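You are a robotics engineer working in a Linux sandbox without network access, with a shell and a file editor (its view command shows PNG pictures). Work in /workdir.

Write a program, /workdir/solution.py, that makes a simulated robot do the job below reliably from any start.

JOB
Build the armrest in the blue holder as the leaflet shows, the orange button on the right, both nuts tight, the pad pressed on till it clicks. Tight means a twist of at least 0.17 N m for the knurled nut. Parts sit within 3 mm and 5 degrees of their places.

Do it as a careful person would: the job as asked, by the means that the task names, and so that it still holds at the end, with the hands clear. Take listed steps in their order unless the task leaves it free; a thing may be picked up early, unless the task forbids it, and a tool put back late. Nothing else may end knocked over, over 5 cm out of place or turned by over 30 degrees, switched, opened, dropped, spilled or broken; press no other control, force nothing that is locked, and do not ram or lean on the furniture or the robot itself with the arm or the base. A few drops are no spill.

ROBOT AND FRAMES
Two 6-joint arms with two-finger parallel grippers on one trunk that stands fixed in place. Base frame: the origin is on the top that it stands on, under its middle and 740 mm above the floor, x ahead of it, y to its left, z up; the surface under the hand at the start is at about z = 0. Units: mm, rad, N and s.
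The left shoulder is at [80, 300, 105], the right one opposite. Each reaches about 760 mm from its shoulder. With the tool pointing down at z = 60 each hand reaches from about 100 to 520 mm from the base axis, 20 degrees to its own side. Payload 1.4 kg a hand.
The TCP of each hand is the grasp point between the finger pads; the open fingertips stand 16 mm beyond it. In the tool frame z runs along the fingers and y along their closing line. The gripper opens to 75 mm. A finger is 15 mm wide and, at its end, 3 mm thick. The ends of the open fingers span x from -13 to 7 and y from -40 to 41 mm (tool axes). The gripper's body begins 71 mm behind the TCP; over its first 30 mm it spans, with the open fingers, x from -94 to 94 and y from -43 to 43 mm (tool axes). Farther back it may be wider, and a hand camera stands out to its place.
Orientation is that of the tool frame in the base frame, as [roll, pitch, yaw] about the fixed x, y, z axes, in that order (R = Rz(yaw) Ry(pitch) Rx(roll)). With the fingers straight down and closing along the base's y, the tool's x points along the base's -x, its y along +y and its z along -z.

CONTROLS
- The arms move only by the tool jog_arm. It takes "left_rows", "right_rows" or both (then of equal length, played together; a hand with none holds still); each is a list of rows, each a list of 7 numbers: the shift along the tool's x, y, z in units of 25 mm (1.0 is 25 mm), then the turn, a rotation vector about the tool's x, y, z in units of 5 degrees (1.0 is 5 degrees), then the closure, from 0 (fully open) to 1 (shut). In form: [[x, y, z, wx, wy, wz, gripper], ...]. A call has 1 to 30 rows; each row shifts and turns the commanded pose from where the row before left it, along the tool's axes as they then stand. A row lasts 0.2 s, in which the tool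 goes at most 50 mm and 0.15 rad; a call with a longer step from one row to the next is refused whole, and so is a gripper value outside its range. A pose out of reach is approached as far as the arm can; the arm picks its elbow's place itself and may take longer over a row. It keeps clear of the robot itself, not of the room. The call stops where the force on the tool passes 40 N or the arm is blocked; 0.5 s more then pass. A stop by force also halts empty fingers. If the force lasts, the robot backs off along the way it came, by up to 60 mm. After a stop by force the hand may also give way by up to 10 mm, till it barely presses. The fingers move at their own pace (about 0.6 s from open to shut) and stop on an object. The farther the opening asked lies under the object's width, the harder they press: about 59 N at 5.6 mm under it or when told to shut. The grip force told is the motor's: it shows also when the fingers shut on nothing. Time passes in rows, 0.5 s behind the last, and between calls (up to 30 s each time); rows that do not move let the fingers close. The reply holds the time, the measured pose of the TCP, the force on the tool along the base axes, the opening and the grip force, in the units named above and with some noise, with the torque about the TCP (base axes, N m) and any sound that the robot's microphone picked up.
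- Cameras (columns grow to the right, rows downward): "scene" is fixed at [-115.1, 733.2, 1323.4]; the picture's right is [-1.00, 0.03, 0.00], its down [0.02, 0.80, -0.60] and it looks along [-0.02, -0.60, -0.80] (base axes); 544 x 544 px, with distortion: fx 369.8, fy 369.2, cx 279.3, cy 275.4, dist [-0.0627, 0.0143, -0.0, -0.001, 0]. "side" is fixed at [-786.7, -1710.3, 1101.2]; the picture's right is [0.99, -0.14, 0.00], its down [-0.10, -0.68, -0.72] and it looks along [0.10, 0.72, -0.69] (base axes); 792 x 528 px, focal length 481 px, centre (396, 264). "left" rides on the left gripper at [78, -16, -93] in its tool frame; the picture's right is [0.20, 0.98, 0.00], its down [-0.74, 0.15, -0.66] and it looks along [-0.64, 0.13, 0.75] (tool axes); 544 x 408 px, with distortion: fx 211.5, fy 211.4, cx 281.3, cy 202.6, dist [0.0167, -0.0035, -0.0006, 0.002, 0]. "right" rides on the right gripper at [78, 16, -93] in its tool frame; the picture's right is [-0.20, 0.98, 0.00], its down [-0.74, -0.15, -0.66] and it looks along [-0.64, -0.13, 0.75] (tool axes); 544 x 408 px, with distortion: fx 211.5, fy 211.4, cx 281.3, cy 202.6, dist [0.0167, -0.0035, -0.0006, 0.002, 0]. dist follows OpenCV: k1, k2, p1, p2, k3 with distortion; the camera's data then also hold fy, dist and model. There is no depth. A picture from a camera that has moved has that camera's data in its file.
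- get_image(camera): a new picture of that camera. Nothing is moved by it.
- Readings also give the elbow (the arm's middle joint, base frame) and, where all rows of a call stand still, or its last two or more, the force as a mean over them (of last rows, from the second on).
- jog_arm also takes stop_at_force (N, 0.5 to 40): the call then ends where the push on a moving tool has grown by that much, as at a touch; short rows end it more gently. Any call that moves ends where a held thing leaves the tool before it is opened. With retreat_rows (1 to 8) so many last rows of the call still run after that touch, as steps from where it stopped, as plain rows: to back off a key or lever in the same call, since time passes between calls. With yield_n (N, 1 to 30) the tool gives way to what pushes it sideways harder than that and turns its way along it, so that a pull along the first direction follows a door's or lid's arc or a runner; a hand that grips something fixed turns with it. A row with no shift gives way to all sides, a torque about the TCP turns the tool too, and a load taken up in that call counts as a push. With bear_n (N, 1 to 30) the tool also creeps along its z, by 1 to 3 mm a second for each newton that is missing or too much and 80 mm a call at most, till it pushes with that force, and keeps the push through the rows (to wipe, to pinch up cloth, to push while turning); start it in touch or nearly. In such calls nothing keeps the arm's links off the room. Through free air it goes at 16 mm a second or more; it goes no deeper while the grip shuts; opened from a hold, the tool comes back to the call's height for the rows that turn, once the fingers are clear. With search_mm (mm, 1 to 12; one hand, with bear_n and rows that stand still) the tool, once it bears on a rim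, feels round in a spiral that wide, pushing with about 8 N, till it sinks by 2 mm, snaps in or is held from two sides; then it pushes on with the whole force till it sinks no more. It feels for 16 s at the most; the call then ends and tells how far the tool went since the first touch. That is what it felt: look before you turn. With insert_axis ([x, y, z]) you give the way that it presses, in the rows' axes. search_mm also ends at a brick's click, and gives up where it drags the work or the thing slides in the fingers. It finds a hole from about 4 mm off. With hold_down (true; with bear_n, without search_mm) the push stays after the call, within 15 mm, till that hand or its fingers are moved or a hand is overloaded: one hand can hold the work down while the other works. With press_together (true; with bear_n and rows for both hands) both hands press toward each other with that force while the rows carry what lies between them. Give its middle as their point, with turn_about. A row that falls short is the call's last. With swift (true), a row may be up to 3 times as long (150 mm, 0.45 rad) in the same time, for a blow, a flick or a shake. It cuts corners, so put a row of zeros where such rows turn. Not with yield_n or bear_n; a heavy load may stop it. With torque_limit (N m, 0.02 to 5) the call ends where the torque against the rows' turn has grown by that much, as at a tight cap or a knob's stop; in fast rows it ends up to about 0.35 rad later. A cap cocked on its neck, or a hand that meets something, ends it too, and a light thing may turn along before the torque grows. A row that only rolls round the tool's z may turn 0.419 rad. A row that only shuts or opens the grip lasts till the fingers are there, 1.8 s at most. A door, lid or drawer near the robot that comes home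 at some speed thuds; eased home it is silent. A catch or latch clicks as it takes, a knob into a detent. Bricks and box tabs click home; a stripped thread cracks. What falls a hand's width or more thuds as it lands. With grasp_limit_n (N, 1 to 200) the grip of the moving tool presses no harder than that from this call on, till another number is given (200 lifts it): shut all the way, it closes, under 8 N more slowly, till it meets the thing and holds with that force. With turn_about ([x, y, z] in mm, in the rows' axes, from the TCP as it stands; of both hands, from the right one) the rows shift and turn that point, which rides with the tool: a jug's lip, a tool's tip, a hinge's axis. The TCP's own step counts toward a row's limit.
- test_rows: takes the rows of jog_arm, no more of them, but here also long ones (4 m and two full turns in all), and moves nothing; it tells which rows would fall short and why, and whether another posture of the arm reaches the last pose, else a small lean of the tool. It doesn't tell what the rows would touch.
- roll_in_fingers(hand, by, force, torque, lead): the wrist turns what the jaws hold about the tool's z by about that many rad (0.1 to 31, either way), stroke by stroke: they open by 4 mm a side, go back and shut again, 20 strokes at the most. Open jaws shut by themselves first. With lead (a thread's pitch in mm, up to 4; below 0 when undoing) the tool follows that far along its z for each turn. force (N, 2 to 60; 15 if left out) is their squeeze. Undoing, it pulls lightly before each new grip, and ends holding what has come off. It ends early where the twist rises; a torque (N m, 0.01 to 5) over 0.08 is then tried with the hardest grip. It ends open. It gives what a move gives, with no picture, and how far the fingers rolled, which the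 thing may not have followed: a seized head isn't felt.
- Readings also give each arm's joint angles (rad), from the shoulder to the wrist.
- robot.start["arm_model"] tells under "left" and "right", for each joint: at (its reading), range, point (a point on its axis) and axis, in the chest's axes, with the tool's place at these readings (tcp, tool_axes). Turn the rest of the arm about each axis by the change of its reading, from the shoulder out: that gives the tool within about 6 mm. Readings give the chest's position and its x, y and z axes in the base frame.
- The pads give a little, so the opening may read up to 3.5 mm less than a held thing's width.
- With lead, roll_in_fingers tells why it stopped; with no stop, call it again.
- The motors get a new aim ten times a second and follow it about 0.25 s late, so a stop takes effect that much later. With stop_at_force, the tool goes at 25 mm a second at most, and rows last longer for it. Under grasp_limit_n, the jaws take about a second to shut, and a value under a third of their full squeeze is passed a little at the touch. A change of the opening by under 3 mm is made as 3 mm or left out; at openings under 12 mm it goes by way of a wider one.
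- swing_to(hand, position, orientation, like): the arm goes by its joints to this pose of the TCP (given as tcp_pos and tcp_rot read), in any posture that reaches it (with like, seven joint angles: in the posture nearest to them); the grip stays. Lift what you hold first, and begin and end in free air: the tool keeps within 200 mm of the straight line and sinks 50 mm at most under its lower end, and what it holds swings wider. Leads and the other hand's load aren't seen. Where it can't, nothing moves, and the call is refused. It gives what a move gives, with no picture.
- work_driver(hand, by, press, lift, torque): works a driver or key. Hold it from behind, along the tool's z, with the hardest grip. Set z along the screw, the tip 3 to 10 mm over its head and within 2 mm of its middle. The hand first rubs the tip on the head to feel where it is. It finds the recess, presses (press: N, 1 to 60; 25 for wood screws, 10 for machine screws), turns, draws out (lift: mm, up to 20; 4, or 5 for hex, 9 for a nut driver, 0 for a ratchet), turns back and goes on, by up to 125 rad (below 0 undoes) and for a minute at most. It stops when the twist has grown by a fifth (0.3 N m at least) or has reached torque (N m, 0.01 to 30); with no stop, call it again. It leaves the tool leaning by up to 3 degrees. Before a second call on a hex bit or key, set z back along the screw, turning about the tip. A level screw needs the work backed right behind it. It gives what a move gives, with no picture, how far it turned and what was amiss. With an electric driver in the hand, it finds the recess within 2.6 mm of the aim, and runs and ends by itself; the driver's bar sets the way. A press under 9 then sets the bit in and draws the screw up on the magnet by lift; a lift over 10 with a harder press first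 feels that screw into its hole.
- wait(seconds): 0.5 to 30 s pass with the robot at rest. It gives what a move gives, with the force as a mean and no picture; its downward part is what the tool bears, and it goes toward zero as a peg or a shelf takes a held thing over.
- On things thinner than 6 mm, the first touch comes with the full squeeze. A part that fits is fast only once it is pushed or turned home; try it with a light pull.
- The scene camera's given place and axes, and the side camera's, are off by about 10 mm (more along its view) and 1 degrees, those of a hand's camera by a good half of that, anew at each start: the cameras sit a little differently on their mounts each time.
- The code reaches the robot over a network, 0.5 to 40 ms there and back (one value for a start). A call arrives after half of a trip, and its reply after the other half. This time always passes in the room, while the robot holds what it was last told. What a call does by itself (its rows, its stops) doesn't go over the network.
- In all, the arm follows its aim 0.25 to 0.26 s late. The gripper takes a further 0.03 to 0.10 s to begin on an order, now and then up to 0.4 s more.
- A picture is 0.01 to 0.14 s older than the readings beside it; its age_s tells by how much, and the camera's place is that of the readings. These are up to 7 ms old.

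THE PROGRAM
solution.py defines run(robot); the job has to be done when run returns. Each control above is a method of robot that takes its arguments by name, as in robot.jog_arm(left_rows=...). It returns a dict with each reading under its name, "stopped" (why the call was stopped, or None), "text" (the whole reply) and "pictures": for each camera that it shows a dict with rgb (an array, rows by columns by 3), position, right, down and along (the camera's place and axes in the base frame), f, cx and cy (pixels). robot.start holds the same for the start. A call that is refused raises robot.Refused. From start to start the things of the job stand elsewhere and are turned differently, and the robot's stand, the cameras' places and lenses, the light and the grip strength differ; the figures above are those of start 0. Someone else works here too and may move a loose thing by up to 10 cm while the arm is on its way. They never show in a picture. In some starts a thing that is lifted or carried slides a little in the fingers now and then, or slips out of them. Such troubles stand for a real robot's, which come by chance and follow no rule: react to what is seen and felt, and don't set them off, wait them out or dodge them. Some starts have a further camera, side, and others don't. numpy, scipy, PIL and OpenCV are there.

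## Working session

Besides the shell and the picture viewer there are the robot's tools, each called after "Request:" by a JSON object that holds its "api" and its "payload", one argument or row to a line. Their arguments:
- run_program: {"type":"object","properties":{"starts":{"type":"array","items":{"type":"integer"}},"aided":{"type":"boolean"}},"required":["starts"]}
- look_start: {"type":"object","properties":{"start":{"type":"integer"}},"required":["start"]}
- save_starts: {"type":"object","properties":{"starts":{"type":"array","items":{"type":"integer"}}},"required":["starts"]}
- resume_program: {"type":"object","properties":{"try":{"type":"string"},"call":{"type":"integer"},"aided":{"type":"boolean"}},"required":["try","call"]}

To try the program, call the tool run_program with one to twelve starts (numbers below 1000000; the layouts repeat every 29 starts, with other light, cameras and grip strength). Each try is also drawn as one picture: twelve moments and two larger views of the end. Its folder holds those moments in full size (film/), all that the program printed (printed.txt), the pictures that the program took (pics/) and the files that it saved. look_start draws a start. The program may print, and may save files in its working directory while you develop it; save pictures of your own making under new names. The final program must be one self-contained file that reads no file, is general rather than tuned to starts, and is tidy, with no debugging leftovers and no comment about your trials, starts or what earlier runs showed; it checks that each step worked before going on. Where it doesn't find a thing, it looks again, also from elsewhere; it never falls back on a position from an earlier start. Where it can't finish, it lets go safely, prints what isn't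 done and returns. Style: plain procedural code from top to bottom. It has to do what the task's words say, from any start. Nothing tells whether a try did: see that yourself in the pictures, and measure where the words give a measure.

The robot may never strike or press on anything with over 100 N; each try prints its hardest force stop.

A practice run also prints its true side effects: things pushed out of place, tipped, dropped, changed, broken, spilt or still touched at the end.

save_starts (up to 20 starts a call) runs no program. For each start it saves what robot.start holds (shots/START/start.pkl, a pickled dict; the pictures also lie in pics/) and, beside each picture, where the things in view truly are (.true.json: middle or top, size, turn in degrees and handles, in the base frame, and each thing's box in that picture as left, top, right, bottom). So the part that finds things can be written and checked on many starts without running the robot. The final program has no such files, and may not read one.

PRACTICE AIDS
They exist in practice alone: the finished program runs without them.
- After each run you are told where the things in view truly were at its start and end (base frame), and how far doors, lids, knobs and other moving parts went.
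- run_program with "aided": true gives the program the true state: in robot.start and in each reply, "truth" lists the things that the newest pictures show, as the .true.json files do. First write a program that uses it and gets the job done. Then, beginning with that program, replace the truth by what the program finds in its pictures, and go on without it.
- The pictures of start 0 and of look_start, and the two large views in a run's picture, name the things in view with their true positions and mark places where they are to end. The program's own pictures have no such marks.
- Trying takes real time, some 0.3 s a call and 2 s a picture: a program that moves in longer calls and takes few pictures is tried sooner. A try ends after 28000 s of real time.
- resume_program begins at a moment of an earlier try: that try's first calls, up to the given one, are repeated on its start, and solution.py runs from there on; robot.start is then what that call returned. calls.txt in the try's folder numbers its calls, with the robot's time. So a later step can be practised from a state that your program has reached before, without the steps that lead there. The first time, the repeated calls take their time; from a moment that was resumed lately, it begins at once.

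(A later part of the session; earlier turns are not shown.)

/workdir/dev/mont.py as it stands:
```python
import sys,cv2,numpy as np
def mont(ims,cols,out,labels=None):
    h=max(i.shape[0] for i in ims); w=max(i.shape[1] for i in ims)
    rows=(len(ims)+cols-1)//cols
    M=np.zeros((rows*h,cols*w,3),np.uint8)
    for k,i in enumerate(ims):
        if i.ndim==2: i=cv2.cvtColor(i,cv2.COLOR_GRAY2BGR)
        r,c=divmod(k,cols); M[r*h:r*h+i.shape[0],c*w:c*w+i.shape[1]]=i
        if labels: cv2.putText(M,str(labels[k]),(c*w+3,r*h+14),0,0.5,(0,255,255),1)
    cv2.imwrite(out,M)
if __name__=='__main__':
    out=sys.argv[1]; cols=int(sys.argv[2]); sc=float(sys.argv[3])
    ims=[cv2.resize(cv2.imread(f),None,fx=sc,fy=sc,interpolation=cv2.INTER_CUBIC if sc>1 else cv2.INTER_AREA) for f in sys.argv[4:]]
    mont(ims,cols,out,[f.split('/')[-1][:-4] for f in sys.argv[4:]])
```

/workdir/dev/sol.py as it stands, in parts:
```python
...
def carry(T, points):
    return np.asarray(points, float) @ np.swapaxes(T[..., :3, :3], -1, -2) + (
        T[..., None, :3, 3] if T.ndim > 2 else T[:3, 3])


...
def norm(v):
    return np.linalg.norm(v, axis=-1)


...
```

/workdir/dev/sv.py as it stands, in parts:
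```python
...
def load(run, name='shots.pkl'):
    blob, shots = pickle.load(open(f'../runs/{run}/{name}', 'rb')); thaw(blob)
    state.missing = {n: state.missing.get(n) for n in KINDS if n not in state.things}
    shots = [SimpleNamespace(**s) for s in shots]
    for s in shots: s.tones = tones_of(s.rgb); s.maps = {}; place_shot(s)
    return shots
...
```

View /workdir/view/a.png

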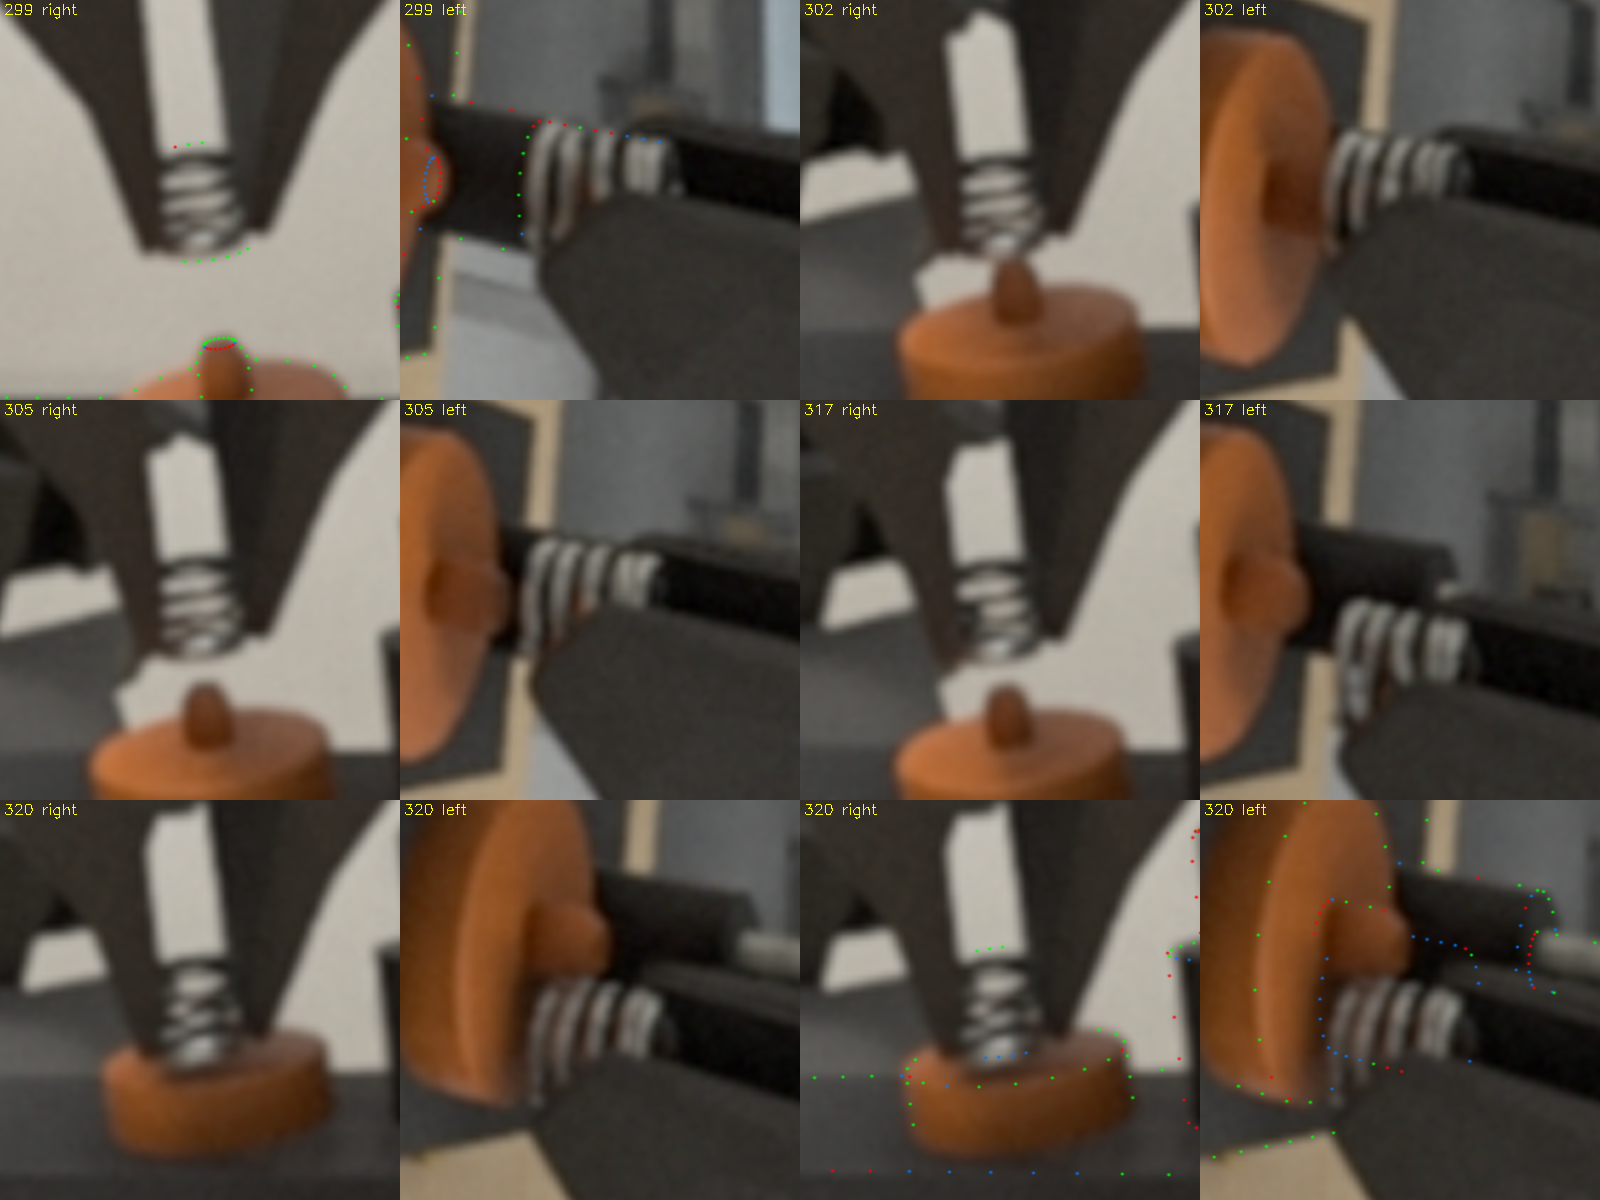

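```bash
cd /workdir; cat src/e_see.py; cat dev/replay.py
```

```text
# ---------------------------------------------------------------- pictures

OPPONENT = np.array([[.33, .34, .33], [.8, -.8, 0], [.4, .4, -.8]], np.float32)
FREE_ROWS, NEAR = 275, 125.


def camera_place(picture):
    axes = np.array([picture["right"], picture["down"], picture["along"]], float).T
    return frame(picture["position"], Rotation.from_matrix(axes).as_matrix())


def stance_of(hand):
    """A record of how the arm stands; its drift is what the pictures add to the joint readings."""
    arm = state.arms[hand]
    if arm.stance is None or abs(arm.stance.motors - arm.motors).max() > .0015 or abs(arm.stance.opening - arm.opening) > 1:
        near = arm.stance is not None and abs(arm.stance.motors - arm.motors).max() < .35
        arm.stance = SimpleNamespace(hand=hand, motors=arm.motors, way=arm.way, opening=arm.opening, burden=arm.burden,
                                     drift=arm.stance.drift if near else np.zeros(6))
    return arm.stance


def place_shot(shot):
    """Works out where the tools and the camera were when the picture was taken."""
    for stance in shot.stances.values():
        stance.q = true_angles(stance.hand, stance.motors, stance.way, stance.burden)
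        stance.pose = nudged(linkage(stance.hand, stance.q)[2], stance.drift)
    arm = state.arms[shot.hand]
    shot.pose = shot.stances[shot.hand].pose @ nudged(arm.mount, arm.errors[MOUNT])
    return shot


def tones_of(rgb):
    """Brightness and two colour contrasts, with the grain smoothed."""
    return cv2.GaussianBlur(rgb.astype(np.float32) @ OPPONENT.T, (0, 0), .6)


def take(hand):
    """A picture from this hand's camera."""
    picture = state.robot.get_image(camera=hand)["pictures"][hand]
    arm = state.arms[hand]
    arm.motors = solve_joints(hand, camera_place(picture) @ inverse(arm.mount), as_read=True)
    stance_of(hand).motors = arm.motors
    rgb = picture["rgb"][:FREE_ROWS + 10].copy()
    return place_shot(SimpleNamespace(hand=hand, rgb=rgb, tones=tones_of(rgb), maps={}, lens=arm.lens, dist=arm.dist,
                                      size=arm.size, stances={h: stance_of(h) for h in HANDS}))


def project(shot, points):
    """The pixels of points, and which of them lie in the usable part of the picture."""
    x, y, z = np.moveaxis((points - shot.pose[:3, 3]) @ shot.pose[:3, :3], -1, 0)
    x, y = x / np.maximum(z, 1), y / np.maximum(z, 1)
    k1, k2, p1, p2, k3 = shot.dist
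    r2 = np.minimum(x * x + y * y, 3.5)
    gain = 1 + r2 * (k1 + r2 * (k2 + r2 * k3))
    u = shot.lens[0, 2] + shot.lens[0, 0] * (x * gain + 2 * p1 * x * y + p2 * (r2 + 2 * x * x))
    v = shot.lens[1, 2] + shot.lens[1, 1] * (y * gain + 2 * p2 * x * y + p1 * (r2 + 2 * y * y))
    return np.stack([u, v], -1), (z > 25) & (u > 3) & (u < shot.size[1] - 4) & (v > 3) & (v < FREE_ROWS)


def sample(image, pixels):
    """The image's values at rows of pixels."""
    return cv2.remap(image, pixels.astype(np.float32), None, cv2.INTER_LINEAR, borderMode=cv2.BORDER_REPLICATE)


def fingers(stance):
    return [SimpleNamespace(shape=FINGERS[side], pose=frame((0, side * stance.opening / 2, 0)), hand=stance.hand)
            for side in (1, -1)]


def pose_in(shot, thing):
    return thing.pose if thing.hand is None else shot.stances[thing.hand].pose @ thing.pose


def hidden_by(shape, pose, eye, points, swell):
    """Which points the solid, grown by swell, hides from the eye."""
    eye, points = carry(inverse(pose), eye), carry(inverse(pose), points)
    hidden = np.zeros(len(points), bool)
    near = distance_to_sight(shape.middle[None], eye, points)[:, 0] < shape.reach + 3
    for planes in shape.pieces if near.any() else ():
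        start = points[near] @ planes[:, :3].T + planes[:, 3] - swell
        change = planes[:, :3] @ eye + planes[:, 3] - swell - start
        crossing = -start / np.where(abs(change) < 1e-9, 1e-9, change)
        hidden[near] |= (np.where(change < 0, crossing, 0).max(1).clip(0) <
                         np.where(change >= 0, crossing, 1).min(1).clip(None, 1))
    return hidden


def distance_to_sight(centres, eye, points):
    """The distances of the centres (columns) from the lines of sight to the points (rows)."""
    rays, centres = points - eye, centres - eye
    share = (rays @ centres.T / (rays ** 2).sum(1)[:, None]).clip(0, 1)
    return norm(centres - share[..., None] * rays[:, None])


def unhidden(shot, points, things, own=None):
    """Which points the camera sees past the robot and those things."""
    eye, far = shot.pose[:3, 3], shot.stances[OTHER[shot.hand]]
    seen = project(shot, points)[1]
    for other in fingers(shot.stances[shot.hand]) + fingers(far) + FOOT_PLATES + things:
        if seen.any() and not (other.shape is own and other.hand):
            swell = 1.2 if other.hand else .3
            seen[seen] = ~hidden_by(other.shape, pose_in(shot, other), eye, points[seen], swell)
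    centres, radii = arm_balls(far.hand, far.q, far.opening)
    bulk = np.vstack([np.c_[centres, radii][radii > 13]] + FIXTURES)
    seen[seen] = (distance_to_sight(bulk[:, :3], eye, points[seen]) > bulk[:, 3] * .85).all(1)
    return seen


def visible_edges(shot, thing):
    """The numbers of the thing's edge points that show in the picture, and which of them are on its outline."""
    shape, pose, eye = thing.shape, pose_in(shot, thing), shot.pose[:3, 3]
    sight = unit(carry(inverse(pose), eye) - shape.at)
    first, second = (shape.n1 * sight).sum(1) > 0, (shape.n2 * sight).sum(1) > 0
    index = np.flatnonzero(np.where(shape.sharp, first | second, first != second))
    points = carry(pose, shape.at[index])
    seen = unhidden(shot, points, [other for other in state.things.values() if other is not thing], shape)
    seen[seen] = ~hidden_by(shape, pose, eye, points[seen], -.35)
    index = index[seen]
    return index, ((first != second) | shape.on_rim)[index]


def busy_map(shot, glinting):
    """Where the picture is full of fine lines, as on a coil of wire; against the table some of them glint."""
    if "busy" not in shot.maps:
        brightness = shot.tones[..., 0] + 60
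        small, middling, large = (cv2.getStructuringElement(cv2.MORPH_ELLIPSE, (size, size)) for size in (3, 5, 7))
        slopes = sum((cv2.Sobel(shot.tones, -1, *order, scale=1 / 8) ** 2).sum(-1) for order in ((1, 0), (0, 1))) / brightness ** 2
        ridges = cv2.morphologyEx(np.log(brightness), cv2.MORPH_TOPHAT, large) ** 2
        lines = cv2.erode(cv2.morphologyEx(slopes / (slopes + .035 ** 2), cv2.MORPH_CLOSE, middling), small)
        glints = cv2.dilate(cv2.morphologyEx(ridges / (ridges + .07 ** 2), cv2.MORPH_CLOSE, large), small)
        shot.maps["busy"] = {False: lines, True: np.minimum(lines, glints)}
    return shot.maps["busy"][glinting]


def match_edges(shot, thing, index, reach):
    """Looks up to reach pixels across each edge point for the picture's edge; very near edges count in coarser pixels."""
    shape, pose = thing.shape, pose_in(shot, thing)
    points = carry(pose, shape.at[index])
    pixels, *moved = project(shot, points + np.r_[np.zeros((1, 3)), np.eye(3) * .1][:, None])[0]
    motion = (np.stack(moved, -1) - pixels[..., None]) * 10
    along = (motion @ (shape.along[index] @ pose[:3, :3].T)[..., None])[..., 0]
    size = np.minimum(norm(along) * shape.length[index], 6) / 6
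    along = unit(along)
    across = along[:, ::-1] * (1, -1)
    steps, coarse = np.arange(-2 * reach - 3, 2 * reach + 4) / 2, np.maximum(NEAR / norm(points - shot.pose[:3, 3]), 1)[:, None]
    line = pixels[:, None] + steps[:, None] * (across * coarse)[:, None]
    image = busy_map(shot, bool(pose[2, 3] < 20)) if shape.coiled else shot.tones
    before, middle, after = (sample(image, line + side * along[:, None]) for side in (-1.2, 0, 1.2))
    profile = (before + middle + after) / 3
    if shape.coiled:
        outward = np.sign((across * (pixels - project(shot, carry(pose, shape.middle))[0])).sum(1))
        contrast, level = (profile[:, :-2] - profile[:, 2:]) * outward[:, None], 4.
    else:
        contrast = norm(profile[:, 2:] - profile[:, :-2]) - .2 * norm(after - before)[:, 1:-1]
        level = profile[:, 2:-2, 0] + 60
    low, peak, high = contrast[:, :-2], contrast[:, 1:-1], contrast[:, 2:]
    offsets = steps[2:-2] + .25 * (low - high) / np.minimum(low - 2 * peak + high, -1e-6)
    strength = np.where((peak >= low) & (peak > high), peak.clip(0), 0) / level
    belief = strength ** 2 / (strength ** 2 + .028 ** 2)
    best = np.arange(len(index)), (belief * np.exp(-2 * (steps[2:-2] / (reach + .5)) ** 2)).argmax(1)
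    return SimpleNamespace(points=points, pixels=pixels, pull=(across[:, None] @ motion)[:, 0] / coarse, size=size,
                           offset=offsets[best].clip(-reach - 1, reach + 1), belief=belief[best])


def support(shots, thing, holes_only=False):
    """The share of the thing's visible outline that the pictures bear out, and that outline's length in pixels."""
    good = total = 0.
    for shot in shots:
        index, outline = visible_edges(shot, thing)
        outline &= thing.shape.on_rim[index] | (not holes_only)
        if outline.any():
            match = match_edges(shot, thing, index[outline], 2)
            good += match.size @ (match.belief * np.exp(-match.offset ** 2 / 2.5))
            total += match.size.sum()
    return good / max(total, 1e-6), total * 6


def about(point, R=np.eye(3)):
    """Turns a nudge about the point, given in the axes R, into a twist about the base's origin."""
    M = np.kron(np.eye(2), R)
    M[:3, 3:] = np.cross(point, R.T).T
    return M


def common_features(shots):
    """For each two pictures that show the same small features, the cameras' rays to them."""
    sift, features, ties = cv2.SIFT_create(700, contrastThreshold=.02), [], []
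    for shot in shots:
        spots, marks = sift.detectAndCompute(cv2.cvtColor(shot.rgb[:FREE_ROWS], cv2.COLOR_RGB2GRAY), None)
        if len(spots) > 8:
            flat = cv2.undistortPoints(np.array([[spot.pt] for spot in spots]) - .25, shot.lens, shot.dist)[:, 0]
            features.append((shot, unit(np.c_[flat, np.ones(len(flat))]), np.sqrt(marks / marks.sum(1, keepdims=True))))
    for (first, a, marks_a), (second, b, marks_b) in itertools.combinations(features, 2):
        unlike = 1 - marks_a @ marks_b.T
        best, (least, next_least) = unlike.argmin(1), np.partition(unlike, 1, 1)[:, :2].T
        good = (least < .55 * next_least) & (unlike.argmin(0)[best] == np.arange(len(a))) & (norm(a - b[best]) > .02)
        if good.sum() > 5:
            ties.append((first, second, a[good], b[best[good]]))
    return ties


def ray_misses(first, second, a, b):
    """By how many pixels the rays of two cameras miss each other, and how that changes with a twist of the first."""
    (a, moment_a), (b, moment_b) = [(rays @ T[:3, :3].T, np.cross(T[:3, 3], rays @ T[:3, :3].T))
                                    for rays, T in ((a, first.pose), (b, second.pose))]
    base = second.pose[:3, 3] - first.pose[:3, 3]
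    scale = first.lens[0, 0] / np.sqrt((np.cross(base, a) ** 2 + np.cross(base, b) ** 2).sum(1) + 400)
    change = np.c_[np.cross(a, b), np.cross(a, moment_b) + np.cross(moment_a, b)]
    return -(a * moment_b + b * moment_a).sum(1) * scale, change * scale[:, None]


def fit(shots, things, spreads, reaches=(8, 5, 3, 2, 2), drift=(.7, .15), ties=None, blind=.01):
    """Moves the things' edge models onto the pictures; spreads tell how far (mm, degrees) each pose may be off.

    A thing's size in a picture tells its distance to within blind mm. With ties, the arms are calibrated as well.
    """
    calibrate = ties is not None
    stances = list({id(s): s for shot in shots for s in shot.stances.values()}.values())
    blocks = {id(item): slice(6 * i, 6 * i + 6) for i, item in enumerate(list(things) + stances)}
    count = 6 * len(blocks)
    error_blocks = {hand: slice(count + 30 * i, count + 30 * i + 30) for i, hand in enumerate(HANDS)}
    units = np.repeat((1, DEG), 3)
    stiffness = np.concatenate([np.multiply(s, units) for s in spreads] + [np.repeat(drift, 3) * units] * len(stances)
                               + [ERROR_SPREAD] * 2 * calibrate) ** -2.
    guesses, drifts = [thing.pose for thing in things], [stance.drift * (not calibrate) for stance in stances]
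    pairs = [(shot, thing) for shot in shots
             for thing in list(things) + (fingers(shot.stances[shot.hand]) if calibrate else [])]

    def tool_motion(stance):
        M = np.zeros((6, len(stiffness)))
        M[:, blocks[id(stance)]] = about(stance.pose[:3, 3])
        if calibrate:
            J, load = jacobian(stance.hand, stance.q, np.zeros(3)), own_weight(stance.hand, stance.motors, stance.burden)
            M[:, error_blocks[stance.hand]] = np.hstack([J, J * load, J * stance.way, 0 * J, about(FOOT[stance.hand])])
        return M

    def camera_motion(shot):
        M = tool_motion(shot.stances[shot.hand])
        if calibrate:
            M[:, error_blocks[shot.hand]][:, MOUNT] = about(shot.pose[:3, 3], shot.stances[shot.hand].pose[:3, :3])
        return M

    def add(offsets, J, M, weight, sight=np.zeros(3)):
        width = max(reach / 2, 1.)
        weight, nearing = weight / (1 + (offsets / width) ** 2) ** 2 / width, J[:, :3] @ sight
        weighted = J.T * weight
        weighted -= np.outer(weighted @ nearing, weight * nearing) / (weight @ nearing ** 2 + blind ** -2)
        H[:] += M.T @ (weighted @ J) @ M
        b[:] += M.T @ (weighted @ offsets)

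    for round_number, reach in enumerate(reaches):
        cameras = {id(shot): camera_motion(place_shot(shot)) for shot in shots}
        if round_number in (0, len(reaches) - 2):
            edges = [visible_edges(shot, thing)[0] for shot, thing in pairs]
        H = np.diag(stiffness)
        b = -stiffness * np.concatenate([gap(guess, thing.pose) for guess, thing in zip(guesses, things)]
                                        + [stance.drift - usual for usual, stance in zip(drifts, stances)]
                                        + [state.arms[hand].errors - USUAL_ERRORS for hand in HANDS] * calibrate)
        for tie in ties or ():
            add(*ray_misses(*tie), cameras[id(tie[0])] - cameras[id(tie[1])], .3)
        for (shot, thing), index in zip(pairs, edges):
            if len(index) < 4:
                continue
            parent = shot.stances.get(thing.hand)
            M = (tool_motion(parent) if parent else 0) - cameras[id(shot)]
            if id(thing) in blocks:
                M[:, blocks[id(thing)]] = about(pose_in(shot, thing)[:3, 3], parent.pose[:3, :3] if parent else np.eye(3))
            match = match_edges(shot, thing, index, reach)
            add(match.offset, np.c_[match.pull, np.cross(match.points, match.pull)], M,
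                match.size * match.belief * (1 if id(thing) in blocks else .3), unit(match.points.mean(0) - shot.pose[:3, 3]))
        step = np.linalg.solve(H, b)
        for thing in things:
            thing.pose = nudged(thing.pose, step[blocks[id(thing)]])
        for stance in stances:
            stance.drift = stance.drift + step[blocks[id(stance)]]
        for hand in HANDS * calibrate:
            state.arms[hand].errors = state.arms[hand].errors + step[error_blocks[hand]]
    for shot in shots:
        place_shot(shot)
    return np.sqrt(np.diag(np.linalg.inv(H)))[:6 * len(things)].reshape(-1, 6) / units


def edge_maps(shot, blur):
    """For eight directions, how much more of an edge runs across them at each pixel than round about."""
    if blur not in shot.maps:
        dx, dy = (cv2.Sobel(shot.tones, -1, *order, scale=1 / 8) / (shot.tones[..., :1] + 60) for order in ((1, 0), (0, 1)))
        xx, xy, yy = (dx * dx).sum(-1), (dx * dy).sum(-1), (dy * dy).sum(-1)
        direction = np.arctan2(2 * xy, xx - yy)
        belief = (xx + yy) / (xx + yy + .028 ** 2)
        maps = [belief * np.cos(direction - np.float32(k * np.pi / 4)).clip(0) ** 2 for k in range(8)]
        maps = [cv2.GaussianBlur(m, (0, 0), blur) - cv2.GaussianBlur(m, (0, 0), 3 * blur) for m in maps]
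        shot.maps[blur] = (np.array(maps) * 100 * blur).round().clip(-127, 127).astype(np.int8)
    return shot.maps[blur]


def edge_scores(shot, thing, index, poses, blur):
    """How well those edge points of the thing meet the picture's edges, for each of many poses."""
    shape, parent = thing.shape, shot.stances[thing.hand].pose if thing.hand else np.eye(4)
    pixels, seen = project(shot, carry(parent @ poses, shape.at[index]))
    along = project(shot, carry(parent @ poses, shape.at[index] + shape.along[index]))[0] - pixels
    sector = np.round(np.arctan2(along[..., 0], -along[..., 1]) * 8 / np.pi).astype(int) % 8
    column, row = np.moveaxis(np.round(pixels).astype(int) * seen[..., None], -1, 0)
    return (edge_maps(shot, blur)[sector, row, column] * seen * np.minimum(norm(along) * shape.length[index], 6)).sum(-1)


def evolve(poses, pivot, spread, scores):
    """Scatters poses about a point of the shape, ever more finely round the best ones; returns the best and its score."""
    for score, (count, share, kept) in zip(scores, ((1500, 1, 25), (400, .25, 8), (400, .08, 1))):
        parents = poses[np.arange(count) % len(poses)]
        scatter = state.rng.normal(size=(count, 6)) * spread * np.repeat((1, DEG), 3) * share
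        at = parents[:, :3, :3] @ pivot + parents[:, :3, 3]
        poses = np.vstack([poses, frame(at + scatter[:, :3], Rotation.from_rotvec(scatter[:, 3:]).as_matrix()) @ shifted(parents, -at)])
        merits = score(poses)
        poses = poses[np.argsort(-merits)[:kept]]
    return poses[0], merits.max()


def comb(shots, thing, spread):
    """Leaves the thing at that pose round its own whose edges match best."""
    edges = [visible_edges(shot, thing)[0] for shot in shots]
    edges = [index[::len(index) // 90 + 1] for index in edges]
    pivot = inverse(thing.pose)[:3, 3] if thing.hand else thing.shape.middle
    scores = [lambda poses, blur=blur: sum(edge_scores(shot, thing, index, poses, blur) for shot, index in zip(shots, edges))
              for blur in (3.5, 1.8, 1.)]
    thing.pose = evolve(thing.pose[None], pivot, spread, scores)[0]


def align(shot, things, span=7.):
    """Shifts the camera, or the other hand if that holds them, across the line of sight until the things match best."""
    sight = unit(carry(pose_in(shot, things[0]), things[0].shape.middle) - shot.pose[:3, 3])
    across = unit(np.cross(sight, shot.pose[:3, 1]))
    steps = np.stack(np.meshgrid(*[np.linspace(-span, span, 21)] * 2), -1).reshape(-1, 2)
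    shifts, score = steps @ np.array([across, np.cross(sight, across)]), 0
    for thing in things:
        index, axes = visible_edges(shot, thing)[0], shot.stances[thing.hand].pose[:3, :3] if thing.hand else np.eye(3)
        stride = len(index) // 300 + 1
        score += stride * edge_scores(shot, thing, index[::stride], shifted(thing.pose, shifts @ axes), 1.4)
    best = shifts[((score.clip(0) + 200) / (2 + (norm(steps) / span) ** 2)).argmax()]
    stance = shot.stances[things[0].hand or shot.hand]
    stance.drift = stance.drift + np.r_[best if things[0].hand else -best, 0, 0, 0]
    place_shot(shot)


def recover(shots, thing, spread, wide_spread, guesses, good):
    """Fits one thing; while the pictures bear that out poorly, combs round other guesses. Keeps the best support."""
    fit(shots, [thing], [spread])
    best = support(shots, thing)[0], thing.pose
    for guess, enough in zip(guesses, [good] * 2 + [good - .15] * len(guesses)):
        if best[0] < enough:
            thing.pose = guess
            comb(shots, thing, wide_spread)
            fit(shots, [thing], [spread], reaches=(4, 3, 2, 2))
            shown, length = support(shots, thing)
            best = max(best, (shown * length / (length + 8) - .06, thing.pose), key=lambda pair: pair[0])
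    thing.support, thing.pose = best
"""replay.py RUN n1 n2 ...: overlays of the logged fits whose last picture has these call numbers"""
import sys, glob, os
src=open('sol.py').read(); exec(src); exec(open('lib.py').read()); exec(open('spy.py').read())
from mont import mont
def rundir(r): return glob.glob(f'../runs/{int(r.split(":")[0]):03d}_*' + r.partition(':')[2])[0]
_P={}
def picture(d, n, hand):
    if d not in _P:
        calls=[x['n'] for x in pickle.load(open(d+'/log.pkl','rb'))[0] if x['name']=='get_image']
        files=sorted([f for f in glob.glob(d+'/pics/*.png') if int(os.path.basename(f).split('_')[0])>0], key=lambda f:int(os.path.basename(f).split('_')[0]))
        _P[d]=dict(zip(calls[::-1],files[::-1]))
    assert hand in _P[d][n]
    return cv2.imread(_P[d][n])[:,:,::-1].copy()
def restore(d, rec):
    thaw(rec['state'])
    shots=[SimpleNamespace(**s) for s in pickle.loads(rec['shots'])]
    for s in shots:
        s.rgb=picture(d,s.n,s.hand)[:FREE_ROWS+10]; s.tones=tones_of(s.rgb); s.maps={}
        for z in s.stances.values(): z.burden=getattr(z,'burden',np.r_[0,0,0,getattr(z,'mass',0)])
        place_shot(s)
    return shots,[state.things.get(n) for n in rec['things']]
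if __name__=='__main__':
    d=rundir(sys.argv[1]); LOG,F=pickle.load(open(d+'/log.pkl','rb'))
    print([(f['n'],f['things'][0] if f['things'] else '') for f in F] if len(sys.argv)<3 else '')
    ims=[];lab=[]
    for n in sys.argv[2:]:
        rec=[f for f in F if f['n']==int(n.rstrip('br'))][-1]
        shots,things=restore(d,rec)
        if n[-1]=='r': _fit(shots,things,rec['spreads'],**rec['kw'])
        elif n[-1]!='b':
            for t,p in zip(things,rec['after']): t.pose=p
            for h,x in rec['drift'].items(): shots[-1].stances[h].drift=x
        for s in shots:
            place_shot(s); ims.append(draw(s,things,s=1.75)); lab.append(f'{n} {s.hand}')
    if ims: mont(ims,2,'../view/a.png',lab)
```

```bash
cd /workdir; for d in runs/04[1345]_*; do echo $d; grep -a -E "guide spring|seated spring|  pin" $d/log.txt | sed 's/  */ /g; s/np.float32//g' | cut -c1-100 | tail -7; done 2>/dev/null | head -170
```

```text
runs/041_start146
 guide spring [ 0.3 -1.8 -16.6 0. 0.1 -0.2] [[0.61, 0.71], [0.9, 0.85]] 399
 guide spring [ 0.4 -0.5 -13.4 0.3 0. 0.1] [[0.62, 0.85], [0.89, 0.87]] 402
 guide spring [-0.3 0.6 -2.4 -0.1 -0.2 0.1] [[0.38, 0.38], [0.92, 0.88]] 405
 seated spring [-0.14 -0.91 0.45] [ 0.49 123.77]
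 pin [(0.035827972), (0.34190792)]
runs/041_start147
 guide spring [-0.6 -1.3 -5.3 -0. 0.1 0.7] [[0.84, 0.3], [0.94, 0.91]] 689
 guide spring [-0.6 0.5 -4.4 0.4 0.2 0.2] [[0.82, 0.07], [0.91, 0.93]] 692
 guide spring [-0.1 -0. -0.7 0.6 0.3 -0.1] [[0.82, 0.08], [0.9, 0.94]] 695
 seated spring [0.38 0.24 0.04] [ 0.8 84.17]
 pin [(0.238617), (0.29340506)]
 seated spring [ 0.2 -0.79 1.79] [ 0.42 290.29]
 pin [(-0.06947283), (0.34466133)]
runs/041_start148
runs/041_start149
 guide spring [ -0.3 0.6 -19.6 -0.1 -0.7 0.2] [[0.35, 0.46], [0.85, 0.88]] 325
 guide spring [-1.2 1.7 -8.5 -1.3 -1.1 0.5] [[0.18, 0.56], [0.89, 0.85]] 328
 guide spring [-0. -0.4 -8.8 -1.1 -1. 0.5] [[0.1, 0.58], [0.87, 0.86]] 331
 guide spring [-0.4 0.2 -0.9 -0.9 -0.9 0.5] [[0.35, 0.38], [0.86, 0.91]] 334
 seated spring [-0.03 -0.61 0.25] [ 0.48 99.55]
 pin [(-0.0029855492), (0.35491747)]
runs/041_start151
runs/041_start152
 guide spring [ 1.9 -1.1 -19.9 0.1 -0.2 -0.2] [[0.62, 0.29], [0.89, 0.91]] 576
 guide spring [ 0.1 0.3 -11.3 -0.2 -0.2 0.1] [[0.26, 0.2], [0.89, 0.93]] 579
 guide spring [ 0.5 -0.2 -6.2 0.4 0.3 0.1] [[0.51, 0.14], [0.88, 0.91]] 582
 guide spring [-1. 0.9 -2.6 0.2 -0.1 -0.1] [[0.38, 0.06], [0.88, 0.92]] 585
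 seated spring [-0.73 0.51 0.19] [ 0.52 96.26]
 pin [(-0.009253713), (0.33947608)]
runs/043_start148
 guide spring [ 0.6 -0.7 -5.4 -0.4 -0.3 -0.1] [[0.4, 0.07], [0.9, 0.86]] 448
 guide spring [ 0.5 -1. -15.1 -0.8 -0.1 -0.1] [[0.66, 0.6], [0.89, 0.87]] 451
 guide spring [ 0.8 0.5 -10.3 0.4 -0.3 -0.6] [[0.48, 0.33], [0.83, 0.86]] 454
 guide spring [ 0.1 -0.3 -3.3 1.1 -0.4 -0.9] [[0.32, 0.09], [0.9, 0.83]] 457
 guide spring [-0.3 -0.6 -0.4 0. -0.4 -0.1] [[0.5, 0.15], [0.95, 0.86]] 460
 seated spring [0.42 0.31 0.4 ] [ 0.4 143.5]
 pin [(0.044756882), (0.32702523)]
runs/043_start151
 guide spring [ 1.2 -2.3 -19. 0.3 0. 0. ] [[0.3, 0.62], [0.88, 0.89]] 329
 guide spring [ -1.3 1.6 -10.9 0.4 -0.2 0.9] [[0.26, 0.26], [0.85, 0.88]] 332
 guide spring [ 1. -0.8 -8.5 -0.4 -0.6 1.5] [[0.28, 0.49], [0.85, 0.89]] 335
 guide spring [ 0. 0. -4. 0.1 -0.1 1.5] [[0.37, 0.13], [0.92, 0.87]] 338
 guide spring [-0.1 -0.1 -0.8 0.3 0.4 0.1] [[0.47, 0.0], [0.9, 0.92]] 341
 seated spring [0.3 0.51 0.33] [ 0.38 115.83]
 pin [(-0.05508756), (0.32749206)]
runs/043_start153
 guide spring [ -2.9 0.5 -15.7 -0.7 -0. -0.2] [[0.55, 0.86], [0.81, 0.93]] 430
 guide spring [ -0.6 1.5 -13.4 -0.6 -0.2 1.3] [[0.18, 0.84], [0.79, 0.93]] 433
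 guide spring [ -0.2 0.1 -12.5 -0.9 -0.2 1.7] [[0.17, 0.83], [0.83, 0.92]] 436
 guide spring [-0.3 0.7 -0.5 -1.1 -0.3 1.7] [[0.03, 0.29], [0.89, 0.94]] 439
 seated spring [-0.22 -1.37 0.06] [ 0.58 116.87]
 pin [(0.09859438), (0.34267843)]
runs/043_start154
 guide spring [ 0.4 -1.6 -18.9 -0.4 -0.2 -0.2] [[0.68, 0.93], [0.94, 0.95]] 420
 guide spring [ -0.3 -0.1 -10.2 -0.9 -0.4 0.3] [[0.28, 0.66], [0.92, 0.94]] 423
 guide spring [-0.3 0.6 -2.4 -0.2 -0.4 -0. ] [[0.38, 0.27], [0.9, 0.93]] 426
 seated spring [ 0.6 -0.66 0.05] [ 0.54 105.47]
 pin [(0.121680215), (0.34237847)]
runs/043_start155
 guide spring [ 1.3 -0.8 -12.5 0.8 0.1 -1.1] [[0.46, 0.3], [0.82, 0.91]] 354
 guide spring [ 1.3 -0.5 -12.6 0.5 -0.2 -0.5] [[0.47, 0.28], [0.84, 0.91]] 357
 guide spring [ 0.3 0.2 -12.5 0.5 0.2 -0.2] [[0.53, 0.27], [0.87, 0.91]] 360
 guide spring [-1.1 -1.5 -3.2 0.8 0.2 -0.3] [[0.31, 0.04], [0.9, 0.89]] 363
 guide spring [-0.7 -1.7 -0.6 -0.1 0.1 0.2] [[0.49, 0.03], [0.93, 0.9]] 366
 seated spring [-0.21 0.48 0.82] [ 0.22 116.89]
 pin [(0.0028322306), (0.30184865)]
runs/043_start156
 guide spring [ -0.9 -0.6 -16.8 0.3 -0.3 0.4] [[0.88, 0.9], [0.93, 0.94]] 491
 guide spring [ -1.1 -1.4 -11.4 0.6 -0.6 0.3] [[0.76, 0.47], [0.94, 0.95]] 494
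 guide spring [ 0.2 0. -10.3 0.9 -1.1 0.5] [[0.65, 0.44], [0.93, 0.95]] 497
 guide spring [-0.6 -1.2 -1.8 0.2 -0.8 0.6] [[0.42, 0.25], [0.94, 0.92]] 500
 seated spring [0.39 0.34 0.14] [ 0.52 100.17]
 pin [(-0.0051877014), (0.3446411)]
runs/044_start157
 guide spring [ 1.7 0.3 -17.8 0.4 -0.1 -0.1] [[0.5, 0.52], [0.87, 0.9]] 309
 guide spring [ -0.4 0.8 -14.1 0.2 0.1 -0.3] [[0.48, 0.5], [0.88, 0.89]] 312
 guide spring [-0.1 0.9 -3.5 -0.2 -0.5 -0.8] [[0.39, 0.07], [0.81, 0.87]] 315
 guide spring [-0. 0.9 -0.2 0.6 0.1 -0.1] [[0.72, 0.22], [0.84, 0.94]] 318
 seated spring [-1.22 -0.1 0.03] [ 0.58 113.1 ]
 pin [(0.015079459), (0.3543812)]
runs/044_start158
 guide spring [ -0.5 1.2 -10.6 -0.9 -0.5 -0.4] [[0.01, 0.84], [0.95, 0.9]] 550
 guide spring [ -0.4 1.4 -11.8 -0.6 -0.5 -0.9] [[0.02, 0.86], [0.94, 0.9]] 553
 guide spring [ 0.2 0.3 -11.1 -0.9 -0.6 -0.7] [[0.01, 0.88], [0.92, 0.91]] 556
 guide spring [ 0.5 -0.6 -3.9 -0.3 -0.2 -0.6] [[0.2, 0.58], [0.92, 0.91]] 559
 guide spring [ 0.5 0. -0.7 0.2 0.4 -0.4] [[0.09, 0.27], [0.91, 0.93]] 562
 seated spring [-0.15 0.69 0.19] [ 0.6 127.62]
 pin [(0.11208151), (0.34239876)]
runs/044_start159
 guide spring [ 0.8 -2.2 -18. 0.2 -0.3 -0.4] [[0.57, 0.93], [0.87, 0.89]] 359
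 guide spring [ 1.7 2.5 -12.2 0.6 -0.8 0.3] [[0.33, 0.89], [0.89, 0.79]] 362
 guide spring [ 0.6 1. -11.8 0.1 -0.4 0.6] [[0.31, 0.83], [0.83, 0.91]] 365
 guide spring [-0.4 1.1 -2.6 -0.5 -0.3 1.5] [[0.4, 0.38], [0.86, 0.94]] 368
 seated spring [0.44 0.1 0.03] [ 0.52 98.02]
 pin [(0.06954463), (0.35971814)]
runs/044_start160
runs/044_start161
 guide spring [ -1.3 -3.6 -18. -0. 0. -0.4] [[0.25, 0.83], [0.95, 0.93]] 276
 guide spring [ 1.1 -0.6 -14.2 -0.2 -0.8 0.9] [[0.42, 0.83], [0.95, 0.93]] 279
 guide spring [-0.2 0.5 -7.1 -1.2 -1. 1.4] [[0.38, 0.63], [0.95, 0.93]] 282
 guide spring [-0.3 0.4 -1.7 -0.7 -0.8 1.3] [[0.38, 0.33], [0.95, 0.94]] 285
 seated spring [-0.07 0.25 0.15] [ 0.56 102.43]
 pin [(-0.029511206), (0.34801662)]
runs/044_start162
 guide spring [ 1.6 -1.6 -18.1 -0.2 -0.5 0.1] [[0.89, 0.85], [0.94, 0.78]] 290
 guide spring [-1. -0.8 -9.7 0.2 -0.4 0.6] [[0.59, 0.32], [0.81, 0.83]] 293
 guide spring [-0.5 -1.1 -1.5 -0.2 -0.2 0.6] [[0.52, 0.04], [0.95, 0.83]] 296
 seated spring [-0.57 -0.02 0.24] [ 0.4 103.92]
 pin [(-0.0058655394), (0.34508106)]
runs/045_start160
 guide spring [ 3.5 -0.8 -18.4 0.1 -0.1 0. ] [[0.39, 0.82], [0.93, 0.85]] 291
 guide spring [-1.2 1.4 -9.3 -0.8 -0.3 -1.6] [[0.08, 0.59], [0.91, 0.86]] 294
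 guide spring [ -0.2 0.3 -10. -0.5 -0.5 -2.1] [[0.21, 0.57], [0.91, 0.86]] 297
 guide spring [-0.4 0.8 -1.6 -0.1 -0.3 -2.2] [[0.26, 0.38], [0.92, 0.92]] 300
 seated spring [ 0.16 -0.97 0.13] [ 0.61 104.24]
 pin [(-0.047547378), (0.34565172)]
runs/045_start163
runs/045_start164
 guide spring [ -1.8 -1.4 -17.1 -0.5 0.1 -0. ] [[0.65, 0.9], [0.92, 0.91]] 281
 guide spring [ -1. 1.1 -15.5 -0.1 -0.2 0.3] [[0.63, 0.91], [0.9, 0.94]] 284
 guide spring [ 0.5 -0.8 -9.6 -0.8 -0.7 0.2] [[0.06, 0.63], [0.93, 0.95]] 287
 guide spring [-0.4 0.6 -0.9 -0.7 -0.8 0.2] [[0.24, 0.18], [0.94, 0.94]] 290
 seated spring [ 0.5 -0.62 0.32] [ 0.51 134.24]
 pin [(0.06999761), (0.34880745)]
runs/045_start165
 guide spring [ 0.3 0.1 -17.8 -0.2 -0.3 0.2] [[0.73, 0.9], [0.88, 0.9]] 315
 guide spring [ -1.8 0.9 -10.9 -0.6 -0.5 -0.3] [[0.33, 0.73], [0.9, 0.9]] 318
 guide spring [ 0.1 0.2 -11.6 0.4 -0.8 -1.1] [[0.45, 0.83], [0.9, 0.89]] 321
 guide spring [ 1.2 0.1 -1.7 0.2 -0.8 -1. ] [[0.25, 0.26], [0.97, 0.92]] 324
 seated spring [ 0.04 -0.13 0.2 ] [ 0.44 111.4 ]
 pin [(0.027641067), (0.33794123)]
runs/045_start166
 guide spring [ 0.9 -3.9 -17.8 0.2 0.3 -0.1] [[0.87, 0.41], [0.93, 0.87]] 352
 guide spring [ 1.9 -0.6 -10.6 0.3 -0.4 2.3] [[0.41, 0.07], [0.92, 0.88]] 355
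 guide spring [ -0. 0.8 -11.2 -0. 0.2 3.7] [[0.5, 0.06], [0.93, 0.88]] 358
 guide spring [-1.1 -0.7 -0.8 0.1 -0.1 3.9] [[0.37, 0.16], [0.92, 0.86]] 361
 seated spring [0.19 0.4 0.7 ] [ 0.47 140.52]
 pin [(-0.033170022), (0.32391548)]
runs/045_start167
 guide spring [ -1.7 0.3 -11.8 0.5 -1.6 -2.3] [[0.38, 0.26], [0.89, 0.78]] 317
 guide spring [ 1.9 -0.4 -1.2 0.4 -0.6 -1.6] [[0.33, 0.17], [0.9, 0.77]] 320
 seated spring [-1.68 1.05 -2.84] [ 0.31 88.85]
 seated spring [-0.41 -0.6 1.29] [ 0.22 278.75]
 pin [(0.2667771), (0.31573218)]
 seated spring [-0.91 -0.71 -0.75] [ 0.27 173.87]
 pin [(0.32245892), (0.3214441)]
runs/045_start168
 guide spring [ 0.9 -2.5 -17.3 0.1 -0.2 -0.2] [[0.35, 0.77], [0.86, 0.91]] 397
 guide spring [ 0.3 1. -11.4 -0.4 -0. 1. ] [[0.44, 0.76], [0.82, 0.93]] 400
 guide spring [-0. 0.7 -3.4 -0.7 0. 1.6] [[0.27, 0.37], [0.86, 0.92]] 403
 guide spring [ 0.6 0.3 -0.7 0.4 0.1 0.4] [[0.43, 0.23], [0.9, 0.95]] 406
 seated spring [-0.93 -1. 0.03] [ 0.59 117.31]
 pin [(0.052055452), (0.34964067)]
runs/045_start169
 guide spring [-1.7 -0.8 -9.8 0.1 -0.2 0.1] [[0.15, 0.0], [0.88, 0.8]] 581
 guide spring [ -1.9 -0.9 -10.1 0.1 -0.1 -0.2] [[0.16, 0.02], [0.86, 0.82]] 584
 guide spring [ -1.4 -0.7 -10.5 0.1 0.1 -0. ] [[0.18, 0.04], [0.87, 0.81]] 587
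 guide spring [ -1.2 -0.6 -10.5 0.1 0.1 -0. ] [[0.22, 0.06], [0.86, 0.78]] 590
 guide spring [-1. -0.6 -0.7 0.1 0.1 0.1] [[0.26, 0.04], [0.92, 0.83]] 593
 seated spring [-1.2 -0.77 1.68] [ 0.31 143.2 ]
 pin [(-0.017324101), (0.3140282)]
```

```bash
cd /workdir/dev; cat > t.py <<'E'
import sys
A=sys.argv; sys.argv=['x']; __name__='m'; exec(open('replay.py').read())
np.set_printoptions(precision=1,suppress=True,linewidth=200)
for d in sorted(glob.glob('../runs/04[345]_*')):
    LOG,F=pickle.load(open(d+'/log.pkl','rb')); out=[]; first=None; last={}
    for f in F:
        if f['things'] and f['things'][0]=='spring':
            st=pickle.loads(f['state'])[1]['spring']
            if st['hand'] is None: continue
            if first is None: first=st['pose']
            last[f['n']]=(carry(f['after'][0],(0,0,5.75))-carry(first,(0,0,5.75)), f['drift'][st['hand']][:3])
    if last: print(d[-3:], ' '.join(f"{a[0]:.1f},{a[2]:.1f}" for a,b in last.values()), '| drift', ' '.join(f"{norm(b):.0f}" for a,b in last.values()))
E
export OPENBLAS_NUM_THREADS=1; python t.py
```

```text
148 0.8,0.6 2.3,0.5 1.7,0.5 1.4,0.8 1.5,0.3 1.4,0.8 0.7,0.9 0.9,0.7 1.3,0.7 0.7,1.0 0.7,1.3 0.5,1.4 0.9,1.1 1.4,0.6 1.1,0.9 0.7,1.1 0.7,1.3 -0.2,2.1 | drift 0 0 0 2 3 4 4 3 4 4 4 5 4 3 2 3 4 3
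151 -0.2,0.0 -0.2,0.1 0.1,1.3 -0.5,1.4 -0.8,1.8 -1.0,1.7 -1.3,1.6 | drift 0 0 0 1 2 2 2
153 0.1,0.2 0.1,0.4 -0.5,1.5 -0.8,1.4 -0.8,1.3 -0.8,1.8 | drift 0 0 1 1 1 1
154 -0.5,0.2 -0.5,0.3 -0.3,0.1 -0.1,-0.0 -0.1,0.1 | drift 0 0 0 0 0
155 0.1,0.2 0.4,0.2 0.6,0.4 0.5,0.2 0.7,0.2 0.6,0.1 0.4,-0.0 | drift 0 0 1 2 3 2 2
156 1.3,1.2 1.2,1.6 1.3,1.6 1.3,1.9 1.1,2.2 1.1,2.6 | drift 0 0 0 1 2 2
157 -0.1,-0.2 0.0,0.0 -0.2,-0.3 -0.5,-0.2 -0.3,-0.4 -0.2,-0.5 | drift 0 0 0 1 2 1
158 1.0,0.3 0.5,0.2 1.6,0.3 0.9,0.4 0.7,0.7 0.6,0.8 0.6,0.4 0.4,0.3 | drift 0 0 0 1 1 1 1 1
159 0.1,0.2 0.2,0.0 0.0,0.5 -0.3,0.8 -0.5,1.1 -0.7,1.2 | drift 0 0 0 0 1 1
161 0.4,-0.2 -0.2,-0.6 0.8,-1.7 0.7,-2.0 0.9,-2.0 0.7,-2.3 | drift 0 0 0 1 1 1
162 -0.3,0.1 -0.3,0.2 -0.2,0.3 -0.2,0.3 -0.0,0.4 | drift 0 0 1 2 2
160 -0.2,0.2 -0.2,0.4 0.7,-0.5 0.7,-0.5 0.5,-0.4 1.1,0.2 | drift 0 0 0 1 1 1
164 -0.3,-0.4 -0.3,-0.6 -0.1,-0.5 -0.0,-0.6 0.2,-0.7 -0.1,-0.9 | drift 0 0 1 1 0 1
165 -0.5,0.0 -0.5,0.0 -0.6,0.6 -0.7,0.9 -0.6,0.8 0.0,0.7 | drift 0 0 0 1 1 2
166 -0.6,-0.6 -0.9,-0.8 -1.0,-0.4 -1.3,-0.3 -1.1,-0.7 -1.2,-0.5 | drift 0 0 1 1 1 1Traceback (most recent call last):
  File "/workdir/dev/t.py", line 8, in <module>
    st=pickle.loads(f['state'])[1]['spring']
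       ~~~~~~~~~~~~~~~~~~~~~~~~~~~^^^^^^^^^^
KeyError: 'spring'
```

```bash
cd /workdir/dev; sed -i "s/st=pickle.loads(f\['state'\])\[1\]\['spring'\]/st=pickle.loads(f['state'])[1].get('spring',{'hand':None})/; s/04\[345\]_\*/045_start16[789]/" t.py; export OPENBLAS_NUM_THREADS=1; python t.py; python replay.py 45:167 299 302 317; grep -a "guide spring" ../runs/045_start169/log.txt
```

```text
167 -0.8,-0.8 -0.7,-1.0 -1.2,-0.5 -2.5,0.9 -3.1,1.7 -3.9,2.8 -4.3,3.1 -4.7,4.1 -6.3,5.5 -6.0,5.7 | drift 0 0 0 1 1 1 2 2 1 3
168 -0.7,-0.4 -0.5,-0.8 0.5,-1.5 -0.1,-1.3 -0.3,-1.1 -0.1,-1.5 | drift 0 0 1 1 2 2
169 -0.4,-0.6 -1.1,-0.8 3.2,-1.7 3.4,-1.6 3.1,-0.9 3.2,-0.9 3.1,-0.8 3.2,-0.9 3.3,-0.9 3.4,-0.8 | drift 0 0 0 0 0 1 0 0 0 1

  guide spring [ -1.4  -2.8 -18.2  -0.   -0.5  -0.2] [[0.52, 0.67], [0.91, 0.81]] 578
  guide spring [-1.7 -0.8 -9.8  0.1 -0.2  0.1] [[0.15, 0.0], [0.88, 0.8]] 581
  guide spring [ -1.9  -0.9 -10.1   0.1  -0.1  -0.2] [[0.16, 0.02], [0.86, 0.82]] 584
  guide spring [ -1.4  -0.7 -10.5   0.1   0.1  -0. ] [[0.18, 0.04], [0.87, 0.81]] 587
  guide spring [ -1.2  -0.6 -10.5   0.1   0.1  -0. ] [[0.22, 0.06], [0.86, 0.78]] 590
  guide spring [-1.  -0.6 -0.7  0.1  0.1  0.1] [[0.26, 0.04], [0.92, 0.83]] 593
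```

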